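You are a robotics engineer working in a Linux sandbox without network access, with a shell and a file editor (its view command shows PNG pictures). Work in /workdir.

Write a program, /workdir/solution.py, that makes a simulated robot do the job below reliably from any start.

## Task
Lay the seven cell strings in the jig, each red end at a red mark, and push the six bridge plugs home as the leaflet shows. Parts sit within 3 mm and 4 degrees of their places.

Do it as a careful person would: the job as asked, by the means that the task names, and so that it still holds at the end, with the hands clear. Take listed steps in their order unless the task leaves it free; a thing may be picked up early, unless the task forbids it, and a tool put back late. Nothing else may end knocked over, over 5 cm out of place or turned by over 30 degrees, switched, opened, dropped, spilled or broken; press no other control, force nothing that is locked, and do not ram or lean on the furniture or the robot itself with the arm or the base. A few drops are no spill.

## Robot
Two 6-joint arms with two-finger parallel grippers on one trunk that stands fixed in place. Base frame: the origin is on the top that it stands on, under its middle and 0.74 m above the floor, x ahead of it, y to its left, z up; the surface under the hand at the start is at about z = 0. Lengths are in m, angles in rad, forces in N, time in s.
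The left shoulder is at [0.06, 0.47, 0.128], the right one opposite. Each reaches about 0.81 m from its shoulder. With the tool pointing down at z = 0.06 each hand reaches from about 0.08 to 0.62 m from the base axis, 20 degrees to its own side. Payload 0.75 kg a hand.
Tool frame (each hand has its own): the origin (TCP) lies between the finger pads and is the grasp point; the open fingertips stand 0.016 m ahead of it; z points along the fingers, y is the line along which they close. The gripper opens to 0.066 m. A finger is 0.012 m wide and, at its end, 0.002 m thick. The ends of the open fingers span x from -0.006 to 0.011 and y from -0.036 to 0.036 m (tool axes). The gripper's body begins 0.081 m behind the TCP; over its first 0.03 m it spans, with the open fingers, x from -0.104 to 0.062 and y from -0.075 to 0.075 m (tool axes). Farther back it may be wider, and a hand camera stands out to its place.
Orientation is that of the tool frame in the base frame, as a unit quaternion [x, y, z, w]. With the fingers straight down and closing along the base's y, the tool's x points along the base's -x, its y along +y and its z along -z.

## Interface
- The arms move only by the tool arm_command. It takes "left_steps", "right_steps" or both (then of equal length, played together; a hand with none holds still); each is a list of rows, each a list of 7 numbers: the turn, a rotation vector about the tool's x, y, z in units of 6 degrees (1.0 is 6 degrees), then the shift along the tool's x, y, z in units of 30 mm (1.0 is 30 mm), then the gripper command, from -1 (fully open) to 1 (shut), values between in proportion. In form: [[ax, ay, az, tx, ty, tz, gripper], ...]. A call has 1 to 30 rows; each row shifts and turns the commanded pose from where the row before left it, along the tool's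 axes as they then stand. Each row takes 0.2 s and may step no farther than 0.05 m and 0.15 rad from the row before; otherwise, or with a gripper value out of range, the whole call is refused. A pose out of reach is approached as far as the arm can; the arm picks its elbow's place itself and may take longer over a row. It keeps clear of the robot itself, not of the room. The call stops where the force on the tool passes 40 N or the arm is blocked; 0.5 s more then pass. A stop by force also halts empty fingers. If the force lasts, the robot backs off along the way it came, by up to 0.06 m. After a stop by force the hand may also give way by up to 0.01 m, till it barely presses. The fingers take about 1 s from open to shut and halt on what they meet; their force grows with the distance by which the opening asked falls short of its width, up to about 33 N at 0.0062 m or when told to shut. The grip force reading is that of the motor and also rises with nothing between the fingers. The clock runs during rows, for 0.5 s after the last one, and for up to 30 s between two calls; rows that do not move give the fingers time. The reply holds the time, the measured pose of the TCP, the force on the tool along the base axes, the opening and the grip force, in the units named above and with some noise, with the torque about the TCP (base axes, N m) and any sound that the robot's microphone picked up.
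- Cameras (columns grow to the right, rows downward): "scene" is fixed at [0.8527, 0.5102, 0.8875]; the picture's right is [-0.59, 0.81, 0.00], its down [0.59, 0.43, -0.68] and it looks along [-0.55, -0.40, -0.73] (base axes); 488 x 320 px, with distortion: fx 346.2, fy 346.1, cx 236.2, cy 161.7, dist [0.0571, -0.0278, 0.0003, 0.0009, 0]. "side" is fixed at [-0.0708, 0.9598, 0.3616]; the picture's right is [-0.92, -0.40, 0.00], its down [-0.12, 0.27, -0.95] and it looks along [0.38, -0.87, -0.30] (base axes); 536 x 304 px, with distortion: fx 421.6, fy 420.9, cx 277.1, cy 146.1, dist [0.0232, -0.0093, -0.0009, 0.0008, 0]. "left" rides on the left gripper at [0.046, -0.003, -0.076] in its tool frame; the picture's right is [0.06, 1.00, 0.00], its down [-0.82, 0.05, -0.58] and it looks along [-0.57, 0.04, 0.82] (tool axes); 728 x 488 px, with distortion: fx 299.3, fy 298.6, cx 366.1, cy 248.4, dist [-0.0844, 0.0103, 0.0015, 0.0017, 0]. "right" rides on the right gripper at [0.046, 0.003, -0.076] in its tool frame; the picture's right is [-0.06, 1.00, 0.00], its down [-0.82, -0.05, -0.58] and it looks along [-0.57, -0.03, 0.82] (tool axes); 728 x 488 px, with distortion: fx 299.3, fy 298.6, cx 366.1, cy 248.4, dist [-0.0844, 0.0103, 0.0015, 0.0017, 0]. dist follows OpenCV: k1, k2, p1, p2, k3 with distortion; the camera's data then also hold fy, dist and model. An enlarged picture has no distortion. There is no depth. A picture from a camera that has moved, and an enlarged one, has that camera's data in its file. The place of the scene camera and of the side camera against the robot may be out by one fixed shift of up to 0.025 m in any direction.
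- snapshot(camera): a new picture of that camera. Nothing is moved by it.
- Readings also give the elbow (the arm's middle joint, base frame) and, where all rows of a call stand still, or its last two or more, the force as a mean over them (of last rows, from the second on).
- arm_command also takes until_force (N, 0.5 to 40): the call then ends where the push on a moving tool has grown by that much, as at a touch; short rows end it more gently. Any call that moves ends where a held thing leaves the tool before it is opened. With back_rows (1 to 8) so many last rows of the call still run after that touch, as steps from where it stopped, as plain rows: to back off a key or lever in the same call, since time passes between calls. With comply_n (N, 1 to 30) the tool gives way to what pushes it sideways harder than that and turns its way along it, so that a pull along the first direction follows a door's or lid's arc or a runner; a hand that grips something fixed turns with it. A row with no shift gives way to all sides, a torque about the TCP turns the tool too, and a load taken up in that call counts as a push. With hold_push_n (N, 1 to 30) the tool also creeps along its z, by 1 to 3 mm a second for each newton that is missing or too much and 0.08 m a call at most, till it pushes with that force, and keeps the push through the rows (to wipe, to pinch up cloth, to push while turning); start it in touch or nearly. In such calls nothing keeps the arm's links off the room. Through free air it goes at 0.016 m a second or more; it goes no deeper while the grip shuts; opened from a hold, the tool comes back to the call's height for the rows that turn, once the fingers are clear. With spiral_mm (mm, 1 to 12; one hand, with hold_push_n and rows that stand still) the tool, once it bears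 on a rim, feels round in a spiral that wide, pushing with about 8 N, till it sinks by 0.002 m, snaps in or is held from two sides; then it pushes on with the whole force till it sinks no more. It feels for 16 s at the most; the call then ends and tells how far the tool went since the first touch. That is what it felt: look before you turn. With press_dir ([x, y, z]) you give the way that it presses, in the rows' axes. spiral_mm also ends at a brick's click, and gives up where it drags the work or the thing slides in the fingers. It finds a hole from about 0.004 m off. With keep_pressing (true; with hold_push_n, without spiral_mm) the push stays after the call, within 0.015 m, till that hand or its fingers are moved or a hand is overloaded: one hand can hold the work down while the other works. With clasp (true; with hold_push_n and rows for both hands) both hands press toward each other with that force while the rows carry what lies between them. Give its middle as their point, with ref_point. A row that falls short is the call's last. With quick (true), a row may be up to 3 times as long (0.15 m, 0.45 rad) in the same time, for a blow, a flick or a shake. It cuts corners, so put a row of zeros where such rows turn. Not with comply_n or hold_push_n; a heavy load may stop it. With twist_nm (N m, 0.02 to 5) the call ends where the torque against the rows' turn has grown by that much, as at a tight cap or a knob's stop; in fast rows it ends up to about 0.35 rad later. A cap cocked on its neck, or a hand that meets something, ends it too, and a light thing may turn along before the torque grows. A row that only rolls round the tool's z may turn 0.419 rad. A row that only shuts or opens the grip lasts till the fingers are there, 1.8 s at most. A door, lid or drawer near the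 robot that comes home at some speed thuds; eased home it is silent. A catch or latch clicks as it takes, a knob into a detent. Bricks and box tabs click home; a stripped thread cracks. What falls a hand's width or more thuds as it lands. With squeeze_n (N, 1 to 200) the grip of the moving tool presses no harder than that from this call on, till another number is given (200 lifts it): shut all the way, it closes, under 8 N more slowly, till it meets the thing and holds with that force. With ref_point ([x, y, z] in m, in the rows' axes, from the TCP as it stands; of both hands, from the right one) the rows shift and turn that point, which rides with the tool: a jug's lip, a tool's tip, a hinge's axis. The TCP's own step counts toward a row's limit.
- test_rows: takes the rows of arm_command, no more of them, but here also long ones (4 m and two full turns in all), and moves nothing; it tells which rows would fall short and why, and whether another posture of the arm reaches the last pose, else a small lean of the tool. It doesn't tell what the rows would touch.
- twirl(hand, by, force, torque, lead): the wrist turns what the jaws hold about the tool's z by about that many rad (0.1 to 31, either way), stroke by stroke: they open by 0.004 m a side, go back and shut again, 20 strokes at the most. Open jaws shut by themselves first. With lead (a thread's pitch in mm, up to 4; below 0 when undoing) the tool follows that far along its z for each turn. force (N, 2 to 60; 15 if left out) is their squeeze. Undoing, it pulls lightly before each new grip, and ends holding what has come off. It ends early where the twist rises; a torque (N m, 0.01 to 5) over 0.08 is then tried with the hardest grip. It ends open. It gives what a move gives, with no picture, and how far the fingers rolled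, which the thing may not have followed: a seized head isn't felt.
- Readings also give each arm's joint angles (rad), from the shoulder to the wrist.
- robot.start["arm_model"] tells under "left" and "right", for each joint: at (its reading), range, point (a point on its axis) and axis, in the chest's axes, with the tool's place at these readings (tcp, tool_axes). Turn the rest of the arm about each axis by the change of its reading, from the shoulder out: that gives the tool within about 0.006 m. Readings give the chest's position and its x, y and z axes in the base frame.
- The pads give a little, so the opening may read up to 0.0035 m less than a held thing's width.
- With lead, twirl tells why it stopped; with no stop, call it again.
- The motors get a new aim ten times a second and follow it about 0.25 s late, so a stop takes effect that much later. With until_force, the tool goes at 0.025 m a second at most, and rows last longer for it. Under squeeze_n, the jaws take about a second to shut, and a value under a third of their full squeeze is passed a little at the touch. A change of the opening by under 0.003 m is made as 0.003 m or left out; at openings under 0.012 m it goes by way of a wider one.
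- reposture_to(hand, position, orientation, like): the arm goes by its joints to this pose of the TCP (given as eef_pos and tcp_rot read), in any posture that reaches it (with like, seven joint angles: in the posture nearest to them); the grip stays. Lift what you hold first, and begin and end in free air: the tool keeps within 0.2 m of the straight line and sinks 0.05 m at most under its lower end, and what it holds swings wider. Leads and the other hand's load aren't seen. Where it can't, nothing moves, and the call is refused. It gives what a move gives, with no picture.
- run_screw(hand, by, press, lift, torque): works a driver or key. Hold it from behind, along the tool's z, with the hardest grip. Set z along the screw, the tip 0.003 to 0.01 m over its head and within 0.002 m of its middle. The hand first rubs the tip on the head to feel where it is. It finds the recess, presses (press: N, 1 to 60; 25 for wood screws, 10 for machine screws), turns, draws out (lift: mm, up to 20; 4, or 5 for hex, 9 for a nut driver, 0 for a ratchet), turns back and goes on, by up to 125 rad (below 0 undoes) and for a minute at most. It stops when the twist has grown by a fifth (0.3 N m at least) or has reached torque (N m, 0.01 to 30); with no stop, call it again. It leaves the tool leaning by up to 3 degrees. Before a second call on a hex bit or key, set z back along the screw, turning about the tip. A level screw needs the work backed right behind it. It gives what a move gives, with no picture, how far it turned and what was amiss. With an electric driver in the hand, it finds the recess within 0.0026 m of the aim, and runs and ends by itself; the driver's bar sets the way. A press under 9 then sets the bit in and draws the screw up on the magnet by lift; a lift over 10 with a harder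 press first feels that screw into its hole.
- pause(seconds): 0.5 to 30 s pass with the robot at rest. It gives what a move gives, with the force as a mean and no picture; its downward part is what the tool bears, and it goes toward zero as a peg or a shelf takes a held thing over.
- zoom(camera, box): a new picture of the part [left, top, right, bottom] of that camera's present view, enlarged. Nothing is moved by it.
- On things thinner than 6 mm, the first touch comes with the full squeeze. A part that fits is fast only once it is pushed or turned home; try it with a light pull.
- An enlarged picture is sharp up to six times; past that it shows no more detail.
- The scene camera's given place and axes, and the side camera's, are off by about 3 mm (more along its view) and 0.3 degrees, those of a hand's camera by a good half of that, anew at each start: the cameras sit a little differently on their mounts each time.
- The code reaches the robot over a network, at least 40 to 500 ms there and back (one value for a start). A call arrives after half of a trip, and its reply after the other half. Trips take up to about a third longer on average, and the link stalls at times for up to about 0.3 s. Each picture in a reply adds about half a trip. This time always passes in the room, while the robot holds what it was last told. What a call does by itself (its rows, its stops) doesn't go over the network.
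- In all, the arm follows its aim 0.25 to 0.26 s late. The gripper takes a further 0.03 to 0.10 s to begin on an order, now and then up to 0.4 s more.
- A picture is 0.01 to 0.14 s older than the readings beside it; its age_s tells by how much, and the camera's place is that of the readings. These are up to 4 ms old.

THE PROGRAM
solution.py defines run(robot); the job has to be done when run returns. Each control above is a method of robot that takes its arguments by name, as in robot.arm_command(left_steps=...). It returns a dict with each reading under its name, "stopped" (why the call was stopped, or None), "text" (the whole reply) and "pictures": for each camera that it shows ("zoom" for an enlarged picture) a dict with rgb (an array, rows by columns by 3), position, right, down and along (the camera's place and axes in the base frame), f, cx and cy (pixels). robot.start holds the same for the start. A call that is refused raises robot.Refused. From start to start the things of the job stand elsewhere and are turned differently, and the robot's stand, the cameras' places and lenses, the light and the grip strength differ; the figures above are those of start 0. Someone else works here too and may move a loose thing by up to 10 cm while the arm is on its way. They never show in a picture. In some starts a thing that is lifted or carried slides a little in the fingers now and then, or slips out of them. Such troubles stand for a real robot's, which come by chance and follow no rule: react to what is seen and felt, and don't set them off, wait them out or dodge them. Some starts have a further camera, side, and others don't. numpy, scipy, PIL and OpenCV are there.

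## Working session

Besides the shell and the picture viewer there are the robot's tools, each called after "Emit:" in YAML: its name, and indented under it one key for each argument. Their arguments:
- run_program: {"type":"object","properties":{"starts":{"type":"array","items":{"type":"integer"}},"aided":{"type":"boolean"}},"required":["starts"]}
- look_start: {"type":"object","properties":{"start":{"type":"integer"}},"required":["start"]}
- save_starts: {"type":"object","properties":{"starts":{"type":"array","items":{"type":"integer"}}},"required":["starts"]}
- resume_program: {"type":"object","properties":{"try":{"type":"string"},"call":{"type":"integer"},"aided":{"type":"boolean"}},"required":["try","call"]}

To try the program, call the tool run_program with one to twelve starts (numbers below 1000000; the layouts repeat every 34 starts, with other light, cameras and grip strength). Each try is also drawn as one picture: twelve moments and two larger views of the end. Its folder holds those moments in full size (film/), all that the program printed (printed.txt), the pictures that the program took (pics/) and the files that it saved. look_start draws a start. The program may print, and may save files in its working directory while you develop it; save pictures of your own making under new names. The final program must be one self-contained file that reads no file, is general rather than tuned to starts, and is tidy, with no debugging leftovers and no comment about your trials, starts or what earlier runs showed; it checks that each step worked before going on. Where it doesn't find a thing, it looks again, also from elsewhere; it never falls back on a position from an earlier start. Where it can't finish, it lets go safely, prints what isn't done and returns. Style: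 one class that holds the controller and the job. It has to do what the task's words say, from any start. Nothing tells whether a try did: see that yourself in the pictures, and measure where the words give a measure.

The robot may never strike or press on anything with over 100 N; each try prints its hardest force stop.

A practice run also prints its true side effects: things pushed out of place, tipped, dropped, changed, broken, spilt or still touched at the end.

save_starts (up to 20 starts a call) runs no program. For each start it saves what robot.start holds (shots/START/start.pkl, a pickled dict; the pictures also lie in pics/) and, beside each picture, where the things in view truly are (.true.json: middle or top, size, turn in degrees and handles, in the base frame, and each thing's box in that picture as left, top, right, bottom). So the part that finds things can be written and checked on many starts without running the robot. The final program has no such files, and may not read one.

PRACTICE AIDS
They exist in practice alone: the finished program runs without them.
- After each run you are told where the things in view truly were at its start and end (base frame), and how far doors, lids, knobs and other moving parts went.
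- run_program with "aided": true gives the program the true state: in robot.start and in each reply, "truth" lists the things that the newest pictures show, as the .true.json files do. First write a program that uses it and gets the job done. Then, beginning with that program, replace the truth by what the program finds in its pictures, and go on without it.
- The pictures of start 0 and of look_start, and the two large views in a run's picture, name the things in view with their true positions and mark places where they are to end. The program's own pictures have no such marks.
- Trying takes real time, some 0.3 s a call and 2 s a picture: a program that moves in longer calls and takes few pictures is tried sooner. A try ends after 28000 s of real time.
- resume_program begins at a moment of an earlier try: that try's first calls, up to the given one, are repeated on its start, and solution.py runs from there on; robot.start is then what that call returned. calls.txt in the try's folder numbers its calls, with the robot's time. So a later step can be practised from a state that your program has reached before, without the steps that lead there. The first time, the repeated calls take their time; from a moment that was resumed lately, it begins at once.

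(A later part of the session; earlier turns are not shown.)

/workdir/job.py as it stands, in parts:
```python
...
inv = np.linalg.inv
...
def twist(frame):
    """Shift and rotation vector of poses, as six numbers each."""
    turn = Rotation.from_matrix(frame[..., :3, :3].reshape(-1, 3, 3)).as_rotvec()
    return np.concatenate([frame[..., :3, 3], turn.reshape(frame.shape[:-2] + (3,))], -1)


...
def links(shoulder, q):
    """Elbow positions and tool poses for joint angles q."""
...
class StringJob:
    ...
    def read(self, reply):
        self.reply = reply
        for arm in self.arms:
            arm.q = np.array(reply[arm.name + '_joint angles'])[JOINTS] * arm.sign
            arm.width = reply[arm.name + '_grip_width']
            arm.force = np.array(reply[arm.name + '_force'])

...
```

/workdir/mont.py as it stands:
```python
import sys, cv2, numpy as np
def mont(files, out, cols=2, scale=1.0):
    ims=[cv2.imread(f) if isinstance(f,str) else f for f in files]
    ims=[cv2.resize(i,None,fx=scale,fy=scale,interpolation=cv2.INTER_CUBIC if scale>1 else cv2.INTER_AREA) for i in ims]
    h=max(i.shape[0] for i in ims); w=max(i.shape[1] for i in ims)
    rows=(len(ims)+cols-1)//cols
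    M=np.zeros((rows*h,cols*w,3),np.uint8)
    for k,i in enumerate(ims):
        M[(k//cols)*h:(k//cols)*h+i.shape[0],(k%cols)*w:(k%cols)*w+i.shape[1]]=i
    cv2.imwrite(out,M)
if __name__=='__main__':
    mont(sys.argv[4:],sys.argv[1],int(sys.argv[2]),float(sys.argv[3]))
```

Emit:
run_program:
  starts: [0]
  aided: true

```text
start 0: the program ran to its end; ended at 199 s after 127 calls; force stops 0; side effects: none; picture: runs/013_start0/film.png
truly, at the start (base frame, m): short cell string middle [0.404, 0.492, 0.011], turned 143.0 degrees; short cell string middle [0.35, 0.364, 0.011], turned 88.0 degrees; short cell string middle [0.358, 0.286, 0.011], turned 94.0 degrees; short cell string middle [0.285, 0.222, 0.011], turned -88.0 degrees; short cell string middle [0.207, -0.203, 0.011], turned 74.0 degrees; short cell string middle [0.293, -0.29, 0.011], turned -89.0 degrees; short cell string middle [0.235, -0.409, 0.011], turned 70.0 degrees; bridge plug middle [0.359, -0.219, 0.006], turned -102.0 degrees; bridge plug middle [0.543, -0.194, 0.006], turned 47.0 degrees; bridge plug middle [0.425, -0.326, 0.027], turned -91.0 degrees; bridge plug middle [0.615, -0.195, 0.006], turned -132.0 degrees; bridge plug middle [0.384, -0.364, 0.006], turned 81.0 degrees; bridge plug middle [0.554, -0.34, 0.006], turned 109.0 degrees; leaflet middle [0.571, 0.127, 0.133], turned -91.0 degrees; bridge plug holder middle [0.447, -0.326, 0.011], turned -91.0 degrees
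truly, at the end (base frame, m): short cell string middle [0.404, 0.492, 0.011], turned 143.0 degrees; short cell string middle [0.35, 0.364, 0.011], turned 88.0 degrees; short cell string middle [0.358, 0.286, 0.011], turned 94.0 degrees; short cell string middle [0.285, 0.222, 0.011], turned -88.0 degrees; short cell string middle [0.207, -0.203, 0.011], turned 74.0 degrees; short cell string middle [0.293, -0.29, 0.011], turned -89.0 degrees; short cell string middle [0.235, -0.409, 0.011], turned 70.0 degrees; bridge plug middle [0.359, -0.219, 0.006], turned -102.0 degrees; bridge plug middle [0.543, -0.194, 0.006], turned 47.0 degrees; bridge plug middle [0.387, -0.046, 0.028], turned -121.0 degrees; bridge plug middle [0.615, -0.195, 0.006], turned -132.0 degrees; bridge plug middle [0.384, -0.364, 0.006], turned 81.0 degrees; bridge plug middle [0.554, -0.34, 0.006], turned 109.0 degrees; bridge plug holder middle [0.447, -0.326, 0.011], turned -91.0 degrees; leaflet middle [0.571, 0.127, 0.133], turned -91.0 degrees
0479 
shut miss [-1.2 -0.9  0.6  0.1 -0.1 -0.1] F [-5.5 -3.1  2.4] w 0.0287 
up miss [0.6 0.1 0.1 0.2 0.3 0. ] F [ 1.  -1.5 -6.4] w 0.0287 
up miss [-1.2 -0.7 -0.5  0.2 -0.2 -0.2] F [ 1.8  1.1 -3.8] w 0.0287 
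up miss [ 0.4 -0.4  0.2  0.2  0.2 -0. ] F [-0.6  0.1 -6.6] w 0.0287 
  in hand 1.0 16 [ 2.7 -1.  -0.7 -0.6  0.1 -0.6]
go True
  in hand 0.89 32 [ 0.3  0.3 -0.7  0.5  0.5  0.6]
  jig 1.0 42 [ 0.8 -1.3 -0.4  0.   0.  -0. ]
hover 3 0 [ 4.3  0.8  2.3 -0.   0.1 -0. ] F [-7.  -9.6  0.1] 
  h 12 [ 2.9  2.3 -1.3  0.5 -0.3 -0.1] F [-0.2  0.6  5.6] 
  h 9 [ 4.2  3.4 -1.2  0.5 -0.7  0.6] F [0.8 4.7 9.5] 
  out [ 3.4  0.4  3.2  0.3 -0.2  0.1] F [-0.2  1.  -6.1] 
  in hand 0.94 30 [ 0.6 -0.5  0.2 -0.   0.7  0.4]
  jig 1.0 44 [ 0.8 -1.4 -0.5 -0.   0.  -0.1]
hover 2 0 [ 2.3 -0.   2.4 -0.1 -0.   0.2] F [ 4.9  9.9 -3.4] 
  h 12 [ 3.6  0.8 -0.7  0.2 -0.3  0.1] F [1.4 3.6 5.6] 
  h 9 [ 4.2  1.  -0.9  0.2 -0.8  0.2] F [2.  5.4 9. ] 
  out [ 1.2 -2.2  5.1  0.   0.2 -0.2] F [ 0.2 -0.8 -7.1] 
  in hand 0.83 30 [-0.   0.9  0.1 -0.   0.3  0.2]
  jig 1.0 43 [ 0.9 -1.3 -0.3 -0.   0.  -0. ]
hover 0 2 [-0.1  1.9  3.8  0.2 -0.1 -0.2] F [-1.4 -4.6  1. ] 
  h 12 [-0.1  1.3 -1.8 -0.  -0.4 -0.3] F [-0.7 -1.6  4. ] 
  h 9 [ 1.6  1.  -1.7  0.1 -0.4 -0.3] F [-4.  -2.7  9. ] 
  out [-0.6  2.1  5.5 -0.  -0.1 -0.3] F [-0.4 -0.2 -6.3] 
  in hand 0.86 31 [-0.3 -0.5 -1.1 -0.   0.3 -0.2]
  jig 1.0 44 [ 0.9 -1.2 -0.6  0.   0.  -0.1]
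hover 1.2 0 [ 1.4  0.1  2.  -0.1  0.1  0.2] F [ 4.4  8.3 -3.7] 
  h 12 [ 3.1  0.7 -1.3  0.3 -0.3 -0.2] F [0.2 1.8 4.5] 
  h 9 [ 3.2  0.8 -2.5  0.1 -0.8 -0. ] F [1.4 3.7 8.1] 
  out [ 1.3 -0.2  5.5  0.  -0.3 -0.3] F [-1.   0.  -6.2] 
  in hand 0.97 33 [ 0.4 -0.2  0.3  0.   0.4 -0.1]
  jig 1.0 44 [ 1.  -1.3 -0.4  0.   0.  -0.1]
hover 0 0 [-0.1 -0.9  2.  -0.2 -0.2  0.2] F [-5.3 -8.4 -0.3] 
  h 12 [-0.6  2.4 -1.3  0.4  0.2  0. ] F [-5.4 -9.6  1.3] 
  h 9 [ 0.7  3.6 -1.9  0.4 -0.4  0.4] F [-3.9 -6.2  6. ] 
  h 6 [ 2.2  4.6 -1.4  0.9 -0.6  0.3] F [1.2 5.6 8.3] 
  h 3 [ 2.1  4.3 -1.4  0.8 -0.8  0.1] F [-3.4 -0.9 11.1] 
  h 0 [ 2.3  4.8 -1.2  1.  -1.   0.1] F [-3.8 -2.6 12.8] 
  h -3 [ 2.8  5.3 -0.8  1.1 -1.2  0.1] F [-5.2 -2.1 17.1] 
  h -6 [ 5.   6.  -2.2  1.2 -1.8  0.4] F [-5.9 -3.9 17.8] 
  h -9 [ 5.5  6.9 -1.8  1.4 -2.   0.4] F [-6.3 -8.  17.3] 
  h -12 [ 6.2  7.1 -1.7  1.6 -2.2  0.4] F [-4.3 -2.9 21.1] 
  h -16 [ 6.6  9.  -1.8  1.8 -2.6  0.6] F [-6.6 -5.5 23.4] 
  in hand 0.88 30 [-0.4 -0.6  0.9 -0.4  0.7 -0.5]
seated 0.2413793103448276 [ 5.2  8.8 13.6  1.  -1.9 -0.6]
```

```bash
cd /workdir && head -24 runs/013_start0/printed.txt; python3 mont.py v/a.png 3 0.7 $(ls runs/013_start0/s*.png | sort -V | sed -n '1,4p;8,9p')
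```

```text
True True True
True True True
jig [313.02  -0.77  23.17   0.     0.    -0.24] [array([-0.38,  0.21,  0.01, -0.46, -1.98, -3.25]), array([ 0.68,  0.53, -0.48, -3.58,  0.16,  2.04])]
go True
0.8571428571428571 18 [ 1.2 -3.9  0.   0.1 -0.  -0.6]
down miss [ 0.4 -1.1 -0.1  0.3  0.2 -0. ] F [-7.4 -3.   0.9] w 0.0479 
shut miss [-1.2 -0.9  0.6  0.1 -0.1 -0.1] F [-5.5 -3.1  2.4] w 0.0287 
up miss [0.6 0.1 0.1 0.2 0.3 0. ] F [ 1.  -1.5 -6.4] w 0.0287 
up miss [-1.2 -0.7 -0.5  0.2 -0.2 -0.2] F [ 1.8  1.1 -3.8] w 0.0287 
up miss [ 0.4 -0.4  0.2  0.2  0.2 -0. ] F [-0.6  0.1 -6.6] w 0.0287 
  in hand 1.0 16 [ 2.7 -1.  -0.7 -0.6  0.1 -0.6]
go True
  in hand 0.89 32 [ 0.3  0.3 -0.7  0.5  0.5  0.6]
  jig 1.0 42 [ 0.8 -1.3 -0.4  0.   0.  -0. ]
hover 3 0 [ 4.3  0.8  2.3 -0.   0.1 -0. ] F [-7.  -9.6  0.1] 
  h 12 [ 2.9  2.3 -1.3  0.5 -0.3 -0.1] F [-0.2  0.6  5.6] 
  h 9 [ 4.2  3.4 -1.2  0.5 -0.7  0.6] F [0.8 4.7 9.5] 
  out [ 3.4  0.4  3.2  0.3 -0.2  0.1] F [-0.2  1.  -6.1] 
  in hand 0.94 30 [ 0.6 -0.5  0.2 -0.   0.7  0.4]
  jig 1.0 44 [ 0.8 -1.4 -0.5 -0.   0.  -0.1]
hover 2 0 [ 2.3 -0.   2.4 -0.1 -0.   0.2] F [ 4.9  9.9 -3.4] 
  h 12 [ 3.6  0.8 -0.7  0.2 -0.3  0.1] F [1.4 3.6 5.6] 
  h 9 [ 4.2  1.  -0.9  0.2 -0.8  0.2] F [2.  5.4 9. ] 
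  out [ 1.2 -2.2  5.1  0.   0.2 -0.2] F [ 0.2 -0.8 -7.1] 
```

View /workdir/v/a.png

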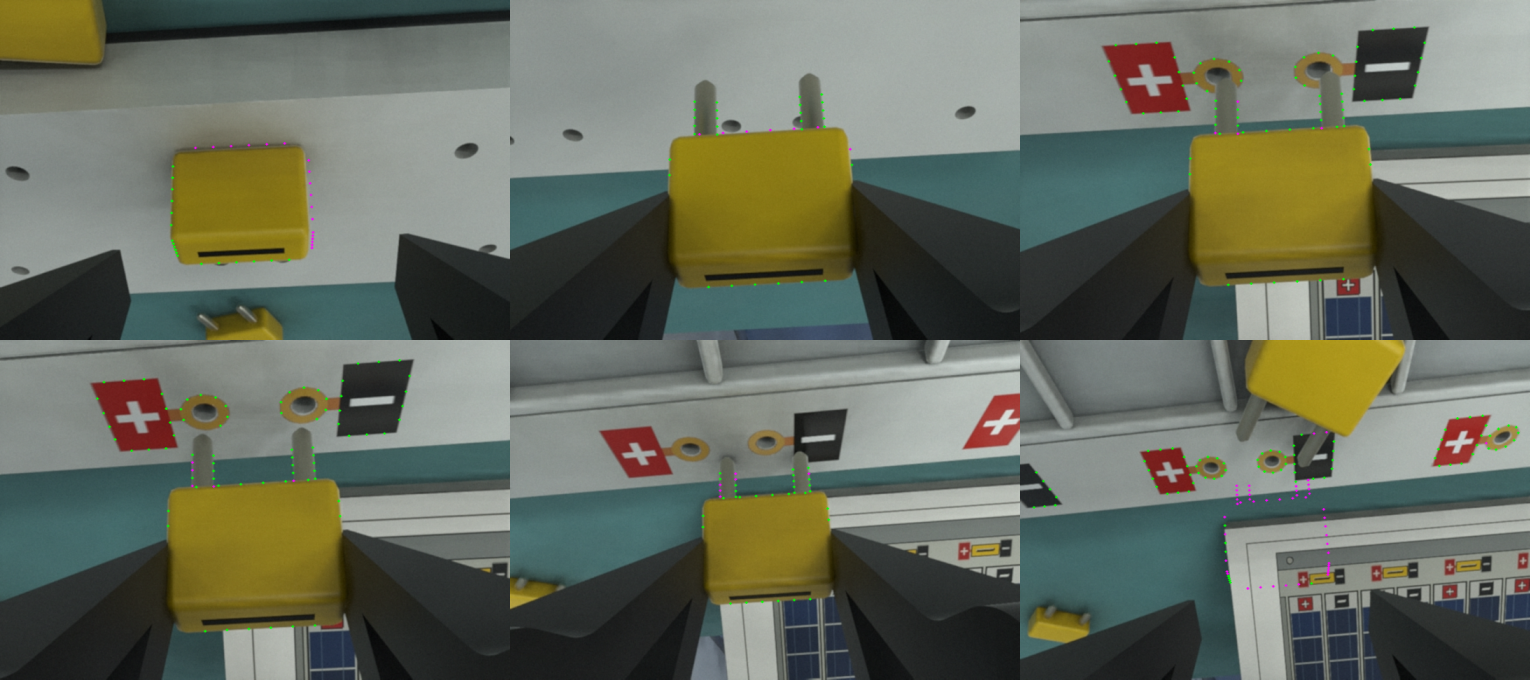

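```bash
cd /workdir && cat > t_tau.py <<'EOF'
from job import *
exec(open('dev/common.py').read())
np.set_printoptions(precision=2)
L=pickle.load(open('runs/012_start1/log.pkl','rb')); S=np.array([.06,-.47,.128])
def jac(q):
    T=links(S,q)[1]; Ts=links(S,q+1e-6*np.eye(6))[1]; tw=twist(inv(T)@Ts)/1e-6
    return np.c_[tw[:,:3]@T[:3,:3].T,tw[:,3:]@T[:3,:3].T]
tau={k:np.array([jac(r[6:12])@r[12:18] for r in o]) for k,o in L.items()}
A=np.vstack(list(tau.values())); E=np.vstack([o[:,:6] for o in L.values()])
for j in range(6):
    p=np.polyfit(E[:,j],A[:,j],1); print(j,p,(A[:,j]-np.polyval(p,E[:,j])).std(),'zero-row sd',np.diff(tau['zero1'][:,j]).std()/1.4)
for k in('.5mrad','3mrad 1+3still','3mrad 6'):
    print(k)
    for r,t in zip(L[k],tau[k]): print(np.round((r[6:12]-L[k][0,6:12])*1e3).astype(int),np.round(r[:6]*1e3).astype(int),t)
EOF
python3 t_tau.py
```

```text
0 [-34.47   0.02] 0.2104596258130428 zero-row sd 0.16362688538854706
1 [-95.79  -1.72] 0.49862288655618814 zero-row sd 0.2583874426983991
2 [-81.51  -1.03] 0.6580120452794982 zero-row sd 0.21674052189536644
3 [-49.52  -0.08] 0.1920691247480279 zero-row sd 0.07772236284934096
4 [-23.68   0.04] 0.38014260228507774 zero-row sd 0.10960394711085515
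5 [-16.47   0.02] 0.060859076771589325 zero-row sd 0.02735639963364564
.5mrad
[0 0 0 0 0 0] [ 3 -6 -6  3  6  7] [-0.51 -1.11 -1.2  -0.4  -0.24 -0.15]
[0 0 2 0 0 0] [ 4 -5 -7  3  5  8] [-0.41 -1.26 -1.09 -0.31 -0.08 -0.1 ]
[ 0  0  7  0 -4  0] [  4  -5 -12   4   9   8] [ 0.01 -1.31 -1.44 -0.14 -0.29 -0.12]
[ 0  0  7  0 -4  0] [  5  -4 -11   4   8   9] [ 0.01 -0.98 -1.22 -0.11 -0.29 -0.12]
[0 4 7 5 1 0] [  5  -8 -11   0   3   9] [-0.19 -0.5   0.7  -0.16  0.66 -0.02]
[0 4 7 5 1 0] [  6  -7 -10   0   2  10] [ 0.19 -0.46  0.11  0.05  0.36 -0.06]
[0 6 7 5 0 0] [  6  -9 -10   1   3  10] [-0.54 -0.48  0.65 -0.32  0.74 -0.09]
[0 6 7 5 0 0] [ 7 -8 -9  1  2 11] [-0.29 -0.69  0.48 -0.19  0.75 -0.09]
[ 1  6  7  5 -2  0] [ 6 -8 -9  2  4 11] [-0.15 -0.51 -1.05 -0.1  -0.42 -0.07]
[ 1  6  9  5 -5  2] [  7  -7 -10   2   6  10] [-0.53 -1.05 -1.52 -0.25 -0.48 -0.11]
[ 1  6  9  5 -5  2] [  7  -7 -10   3   6  10] [-0.07 -0.99 -1.2  -0.07 -0.32 -0.12]
[ 3  6 11  5 -5  4] [  6  -6 -11   3   5   9] [-0.12 -0.98 -0.22 -0.14  0.42 -0.12]
[ 5  6 11  5 -7  4] [  4  -6 -11   4   7   9] [-0.13 -1.28 -1.12 -0.11 -0.1  -0.12]
[ 5  6 13  5 -9  5] [  5  -5 -12   4   8   9] [-0.06 -1.   -1.43 -0.12 -0.48 -0.14]
3mrad 1+3still
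[0 0 0 0 0 0] [  3 -16  -5   5  12   4] [-0.56 -1.45 -0.85 -0.43  0.18 -0.16]
[ 2  3  4  7 -2  1] [  4 -16  -6   1  11   6] [-0.17 -0.58  0.28 -0.18  0.41 -0.07]
[ 7  5  7  7 -7  3] [  2 -15  -6   4  13   7] [-0.26 -1.36 -1.26 -0.31 -0.15 -0.12]
[11 10 11 14 -9  7] [  1 -17  -7   0  12   6] [-0.34 -0.69  0.05 -0.2   0.31  0.01]
[ 13  12  11  14 -12   8] [  2 -16  -4   3  12   8] [-0.19 -1.09 -0.93 -0.28 -0.03 -0.16]
[ 14  16  14  19 -14  15] [  4 -17  -4   1  11   4] [-0.2  -1.04 -0.54 -0.3   0.08 -0.18]
[ 20  16  18  19 -18  21] [  1 -14  -5   4  12   1] [-0.2  -0.92 -0.84 -0.26 -0.08 -0.13]
[ 21  21  21  26 -19  22] [  3 -16  -5   0  10   3] [ 0.07 -0.54 -0.08 -0.07  0.12 -0.07]
[ 25  24  23  26 -23  24] [  2 -16  -4   3  11   4] [-0.28 -1.11 -1.2  -0.27 -0.24 -0.11]
[ 27  30  27  33 -26  26] [  3 -19  -5  -1  11   5] [ 0.21 -1.   -0.41  0.    0.11 -0.06]
[ 30  30  32  33 -30  26] [  3 -16  -7   2  12   8] [-0.07 -0.98 -0.56 -0.14  0.18 -0.06]
[ 34  33  34  40 -35  29] [  2 -16  -6  -2  14   8] [-0.08 -0.57 -0.26 -0.13  0.03 -0.03]
[ 35  35  37  40 -39  29] [  4 -15  -6   1  15  11] [-0.06 -1.26 -0.87 -0.12  0.08 -0.13]
[ 41  38  41  43 -39  40] [  1 -15  -7   1  12   3] [-0.52 -0.56 -0.14 -0.2   0.1  -0.03]
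3mrad 6
[0 0 0 0 0 0] [ -3 -29 -16  -6   0  -3] [ 0.05  1.78  1.2   0.2  -0.09  0.13]
[ 0 -7 -1 -4 -6  0] [ -6 -25 -18  -5   9  -6] [-0.07  0.75 -1.57  0.12 -1.52  0.13]
[ -5  -9  -1  -9  -2 -10] [ -4 -26 -21  -3   8   1] [ 0.42  1.67  0.15  0.35 -0.79  0.14]
[ -7  -9  -3  -9   1 -12] [ -5 -29 -22  -6   8   0] [ 0.18  1.56  0.76  0.33 -0.31  0.15]
[ -9 -11  -7 -19   7 -14] [ -6 -30 -21   1   5  -1] [ 0.33  1.9   0.49  0.22 -0.66  0.01]
[-14 -11 -12 -19  12 -16] [ -4 -33 -19  -2   3  -2] [ 0.71  1.91  0.69  0.5  -0.52  0.14]
[-16 -18 -15 -21  10 -17] [ -5 -29 -19  -3   8  -4] [ 0.03  1.92  1.4   0.22 -0.04  0.13]
[-21 -18 -19 -21  13 -21] [ -3 -32 -18  -6   8  -3] [ 0.3   2.01  1.5   0.34 -0.01  0.12]
[-23 -21 -21 -30  15 -24] [ -4 -32 -19   0   9  -3] [ 0.21  1.67  0.37  0.08 -0.51  0.08]
[-26 -23 -28 -30  20 -30] [ -4 -33 -15  -3   7   0] [0.31 1.69 1.47 0.21 0.14 0.09]
[-28 -30 -29 -33  15 -30] [ -5 -29 -17  -3  15  -3] [ 0.4   0.63 -1.16  0.27 -1.1   0.08]
[-30 -30 -29 -37  19 -31] [ -6 -32 -20  -2  14  -5] [ 0.47  1.52  0.31  0.35 -0.58  0.1 ]
[-31 -30 -31 -37  26 -33] [ -8 -35 -21  -5  10  -6] [ 0.53  1.76  1.22  0.42 -0.06  0.14]
[-33 -32 -34 -46  24 -37] [ -9 -36 -21   1  15  -5] [ 0.16  1.46  0.06  0.2  -0.66  0.06]
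```

```bash
cd /workdir && cut -c1-150 runs/007_start0/printed.txt | sed 's/qc //; s/  */ /g; s/\. / /g; s/\.\]/]/g' | head -62
```

```text
 t 2.4 cmd [0.25 0.33 0.25] err mm [ 1.3 -1.4 -0.8] deg [-0.57 -0.23 0.23] F [3.9, -3.9, 4.1] w 0.066 
 4.6 [0 0 0 0 0 0] q [ -4 -2 -10 -3 -0 -2] e mm [4.0, 1.0, 3.9] [1.3, 0.7, 4.1] [-0.01, 0.1, 0.1]
pause 6.2 [0 0 0 0 0 0] q [ -4 -2 -10 -3 -0 -2] e mm [3.8, 0.9, 3.6] [1.2, 0.6, 3.4] [-0.02, 0.07, 0.14]
pause 9.8 [0 0 0 0 0 0] q [-4 -2 -9 -4 -0 0] e mm [3.6, 0.8, 2.6] [0.4, 0.1, 2.7] [0.0, 0.09, 0.08]
pause 20.3 [0 0 0 0 0 0] q [-3 -1 -5 -4 -0 0] e mm [2.9, 0.2, 0.9] [-0.6, -0.5, 1.6] [0.01, 0.08, 0.09]
1 21.5 [0 6 0 0 0 0] q [-3 1 -5 -4 -3 0] e mm [3.1, 0.7, 3.3] [-1.0, -0.8, 3.3] [-0.11, 0.11, 0.06]
1 22.7 [ 0 12 0 0 0 0] q [-3 10 -5 -4 2 0] e mm [2.7, -0.1, 2.0] [-1.9, -3.6, 1.2] [0.01, -0.1, -0.01]
1 23.9 [ 0 18 0 0 0 0] q [-3 12 -5 -4 2 0] e mm [2.7, 0.1, 3.9] [-0.7, -1.4, 2.3] [-0.12, 0.06, 0.06]
1 25.1 [ 0 24 0 0 0 0] q [-3 19 -5 -6 2 0] e mm [2.7, -0.0, 3.3] [-1.6, -4.8, 0.5] [0.01, 0.09, 0.12]
1 26.3 [ 0 30 0 0 0 0] q [-3 22 -5 -3 2 0] e mm [2.1, 0.2, 4.4] [-2.7, -4.0, 1.3] [-0.04, -0.04, 0.0]
1 27.5 [ 0 36 0 0 0 0] q [-3 29 -5 -3 4 0] e mm [2.4, -0.0, 4.4] [-1.8, -5.3, -0.4] [0.06, -0.02, 0.07]
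1 28.6 [ 0 30 0 0 0 0] q [-3 29 -5 -3 9 0] e mm [1.6, -0.7, 1.6] [-2.1, -5.1, -1.2] [0.17, 0.03, 0.07]
1 29.8 [ 0 24 0 0 0 0] q [-3 29 -5 -3 7 0] e mm [1.7, -0.6, -0.9] [0.1, 0.9, -0.4] [-0.02, 0.04, 0.05]
1 31.1 [ 0 18 0 0 0 0] q [-3 29 -5 -6 4 0] e mm [2.5, -0.3, -3.3] [4.3, 5.4, 1.0] [-0.06, 0.16, 0.09]
1 32.2 [ 0 12 0 0 0 0] q [-3 29 -5 -6 -0 2] e mm [2.6, 0.2, -5.8] [5.4, 9.1, -0.6] [-0.16, 0.03, 0.07]
1 33.4 [0 6 0 0 0 0] q [-3 26 -5 -4 7 2] e mm [1.7, -0.9, -7.3] [2.1, 3.4, -2.9] [0.02, -0.09, 0.06]
1 34.6 [0 0 0 0 0 0] q [-3 20 -5 -4 5 2] e mm [1.9, -0.7, -7.3] [4.3, 5.8, -2.0] [-0.1, 0.05, 0.09]
1 35.8 [ 0 -6 0 0 0 0] q [-3 10 -5 -4 4 2] e mm [2.2, -0.3, -5.5] [5.4, 7.9, 0.1] [-0.01, 0.05, 0.08]
1 37.0 [ 0 -12 0 0 0 0] q [-3 5 -5 -4 4 2] e mm [2.0, -0.1, -5.8] [6.0, 9.0, -0.9] [-0.02, -0.08, 0.08]
1 38.2 [ 0 -18 0 0 0 0] q [-3 1 -5 -3 2 2] e mm [1.7, 0.0, -7.1] [3.7, 5.9, -2.0] [0.01, -0.09, 0.07]
1 39.4 [ 0 -12 0 0 0 0] q [-3 -1 -3 -3 -2 2] e mm [1.8, 0.1, -4.4] [6.5, 10.0, 0.1] [-0.12, 0.0, 0.0]
1 40.5 [ 0 -6 0 0 0 0] q [-3 -2 -2 -3 -3 2] e mm [1.8, 0.3, -2.0] [5.6, 7.3, 0.6] [-0.07, 0.13, 0.02]
1 41.7 [0 0 0 0 0 0] q [-3 -2 -2 -3 -2 2] e mm [1.5, -0.1, 0.5] [1.9, 3.4, 1.6] [-0.15, -0.03, 0.03]
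pause 47.3 [0 0 0 0 0 0] q [-3 -2 0 -3 -2 2] e mm [1.3, -0.4, 0.2] [2.3, 3.0, 1.6] [-0.09, 0.03, 0.0]
2 48.5 [0 0 8 0 0 0] q [-1 -2 0 -4 7 2] e mm [1.7, 0.1, 2.5] [-0.3, -0.6, -0.2] [0.16, 0.0, 0.01]
2 49.7 [ 0 0 16 0 0 0] q [-1 -2 12 -4 -2 2] e mm [2.0, 0.8, 1.5] [3.9, 4.7, 2.8] [-0.11, 0.08, 0.08]
2 50.9 [ 0 0 24 0 0 0] q [-1 -2 14 -4 2 2] e mm [2.7, 1.7, 3.4] [3.2, 4.1, 2.3] [0.01, 0.12, 0.07]
2 52.0 [ 0 0 32 0 0 0] q [-1 -2 26 -6 -0 2] e mm [2.2, 1.0, 2.1] [4.5, 4.5, 3.1] [-0.08, 0.09, 0.1]
2 53.2 [ 0 0 40 0 0 0] q [-1 -2 33 -4 -0 4] e mm [2.3, 1.2, 2.3] [3.9, 5.0, 1.7] [0.12, -0.01, 0.08]
2 54.4 [ 0 0 48 0 0 0] q [-1 -2 35 -6 2 4] e mm [3.0, 2.5, 4.0] [2.3, 3.6, 2.0] [0.11, 0.02, 0.08]
2 55.6 [ 0 0 40 0 0 0] q [-1 -2 35 -4 -0 4] e mm [1.7, 0.4, 1.5] [2.3, 4.1, 0.6] [-0.15, 0.03, 0.06]
2 56.8 [ 0 0 32 0 0 0] q [ 1 -2 35 -4 2 4] e mm [0.1, -1.5, -0.5] [-2.0, -5.3, -0.4] [-0.09, 0.1, 0.09]
2 58.0 [ 0 0 24 0 0 0] q [ 1 -2 32 -4 -2 4] e mm [-0.2, -1.8, -1.7] [-2.7, -5.0, -2.4] [0.11, 0.0, 0.04]
2 59.2 [ 0 0 16 0 0 0] q [ 1 -2 25 -3 -2 4] e mm [-0.4, -1.7, -2.1] [-2.1, -3.3, -2.6] [0.06, 0.02, 0.02]
2 60.4 [0 0 8 0 0 0] q [ 1 -2 16 -6 -0 4] e mm [-0.1, -2.3, -1.8] [-3.0, -5.9, -1.2] [-0.08, 0.1, 0.1]
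2 61.5 [0 0 0 0 0 0] q [ 1 -2 12 -6 -2 4] e mm [-0.7, -2.6, -3.0] [-4.4, -7.0, -2.3] [-0.13, 0.03, -0.05]
2 62.7 [ 0 0 -8 0 0 0] q [ 1 -2 2 -4 -0 4] e mm [-0.8, -2.3, -2.5] [-3.3, -4.2, -1.8] [-0.16, 0.01, -0.02]
2 63.9 [ 0 0 -16 0 0 0] q [ 1 -2 -7 -3 -0 4] e mm [-1.0, -2.4, -2.4] [-5.5, -6.2, -2.5] [-0.14, 0.01, -0.05]
2 65.3 [ 0 0 -24 0 0 0] q [ 1 -1 -24 -3 5 4] e mm [-0.2, -1.1, -0.2] [-2.5, -5.1, -0.3] [-0.05, 0.16, 0.02]
2 66.5 [ 0 0 -16 0 0 0] q [ 1 -1 -23 -3 -0 4] e mm [1.5, 2.0, 1.9] [2.1, 2.2, 2.1] [-0.17, 0.01, 0.01]
2 67.7 [ 0 0 -8 0 0 0] q [ 1 -1 -19 -4 -2 4] e mm [2.3, 2.7, 2.7] [1.9, 3.4, 2.8] [0.06, 0.03, 0.03]
2 68.9 [0 0 0 0 0 0] q [ 1 -1 -14 -4 4 4] e mm [2.2, 2.8, 4.0] [1.4, 3.0, 3.1] [0.11, -0.06, 0.05]
pause 74.5 [0 0 0 0 0 0] q [ 1 -1 -12 -4 4 4] e mm [1.6, 2.0, 3.0] [1.5, 0.5, 1.5] [0.04, -0.06, 0.02]
4 75.7 [ 0 0 0 0 10 0] q [ 1 -1 -10 -4 7 4] e mm [2.4, 2.6, 2.8] [2.9, 3.7, 2.4] [0.14, 0.0, 0.07]
4 76.8 [ 0 0 0 0 20 0] q [ 1 1 -10 -4 21 4] e mm [2.0, 2.1, 2.7] [0.7, 0.4, 1.1] [0.08, -0.09, 0.05]
4 78.0 [ 0 0 0 0 30 0] q [ 1 1 -10 -4 35 4] e mm [1.6, 1.6, 1.9] [0.3, -0.1, 2.3] [-0.13, -0.03, 0.07]
4 79.2 [ 0 0 0 0 40 0] q [ 1 1 -10 -4 40 4] e mm [1.8, 2.3, 2.0] [0.9, 0.9, 0.7] [0.14, -0.02, 0.01]
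4 80.4 [ 0 0 0 0 50 0] q [ 1 1 -10 -4 47 4] e mm [2.1, 2.8, 1.6] [0.8, 0.4, 1.6] [0.14, 0.01, 0.04]
4 81.6 [ 0 0 0 0 60 0] q [ 1 1 -9 -4 61 4] e mm [1.8, 2.1, 1.6] [-0.4, 0.1, 0.4] [0.09, -0.09, 0.02]
4 82.8 [ 0 0 0 0 50 0] q [ 1 1 -9 -4 59 4] e mm [1.0, 0.6, 1.5] [1.9, 2.3, 2.7] [-0.19, 0.01, 0.0]
4 84.0 [ 0 0 0 0 40 0] q [ 1 1 -7 -4 42 4] e mm [1.4, 1.3, 0.7] [1.7, 4.8, 2.2] [-0.06, 0.09, -0.02]
4 85.1 [ 0 0 0 0 30 0] q [ 1 1 -5 -4 33 4] e mm [1.0, 0.6, 0.5] [0.2, 2.1, 1.1] [-0.04, 0.11, 0.02]
4 86.3 [ 0 0 0 0 20 0] q [ 1 1 -5 -4 21 4] e mm [1.0, 1.0, 0.2] [1.0, 1.6, 1.6] [-0.09, 0.09, 0.04]
4 87.5 [ 0 0 0 0 10 0] q [ 1 1 -5 -4 16 4] e mm [0.5, 0.0, 0.3] [0.1, 0.8, 1.1] [0.0, 0.08, -0.04]
4 88.7 [0 0 0 0 0 0] q [ 1 1 -5 -4 -0 4] e mm [1.0, 1.0, 0.2] [-0.9, -0.9, 0.1] [0.08, -0.09, 0.0]
4 89.9 [ 0 0 0 0 -10 0] q [ 1 1 -5 -4 -3 4] e mm [0.2, -0.1, 0.3] [-0.9, -1.9, -0.4] [-0.08, 0.13, 0.03]
4 91.1 [ 0 0 0 0 -20 0] q [ 1 1 -5 -3 -19 4] e mm [0.8, 1.3, 0.2] [-0.4, 0.6, 1.1] [-0.15, 0.01, -0.03]
4 92.2 [ 0 0 0 0 -30 0] q [ 1 1 -5 -3 -21 4] e mm [-0.2, -0.2, 0.1] [-0.8, -2.1, -0.1] [-0.12, 0.15, 0.02]
4 93.4 [ 0 0 0 0 -20 0] q [ 1 1 -5 -3 -21 4] e mm [1.0, 1.6, 0.2] [0.0, 0.1, 0.7] [0.09, -0.14, 0.03]
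4 94.6 [ 0 0 0 0 -10 0] q [ 1 1 -5 -4 -10 4] e mm [1.0, 1.1, -0.1] [1.8, 1.3, -0.3] [0.13, 0.0, -0.03]
4 95.8 [0 0 0 0 0 0] q [ 1 1 -3 -4 -0 4] e mm [1.2, 0.9, 0.0] [3.3, 6.2, 1.8] [-0.15, 0.0, -0.04]
pause 101.4 [0 0 0 0 0 0] q [ 1 1 -2 -4 -2 4] e mm [1.0, 0.5, -0.5] [1.3, 2.1, 0.8] [-0.09, 0.01, 0.0]
```

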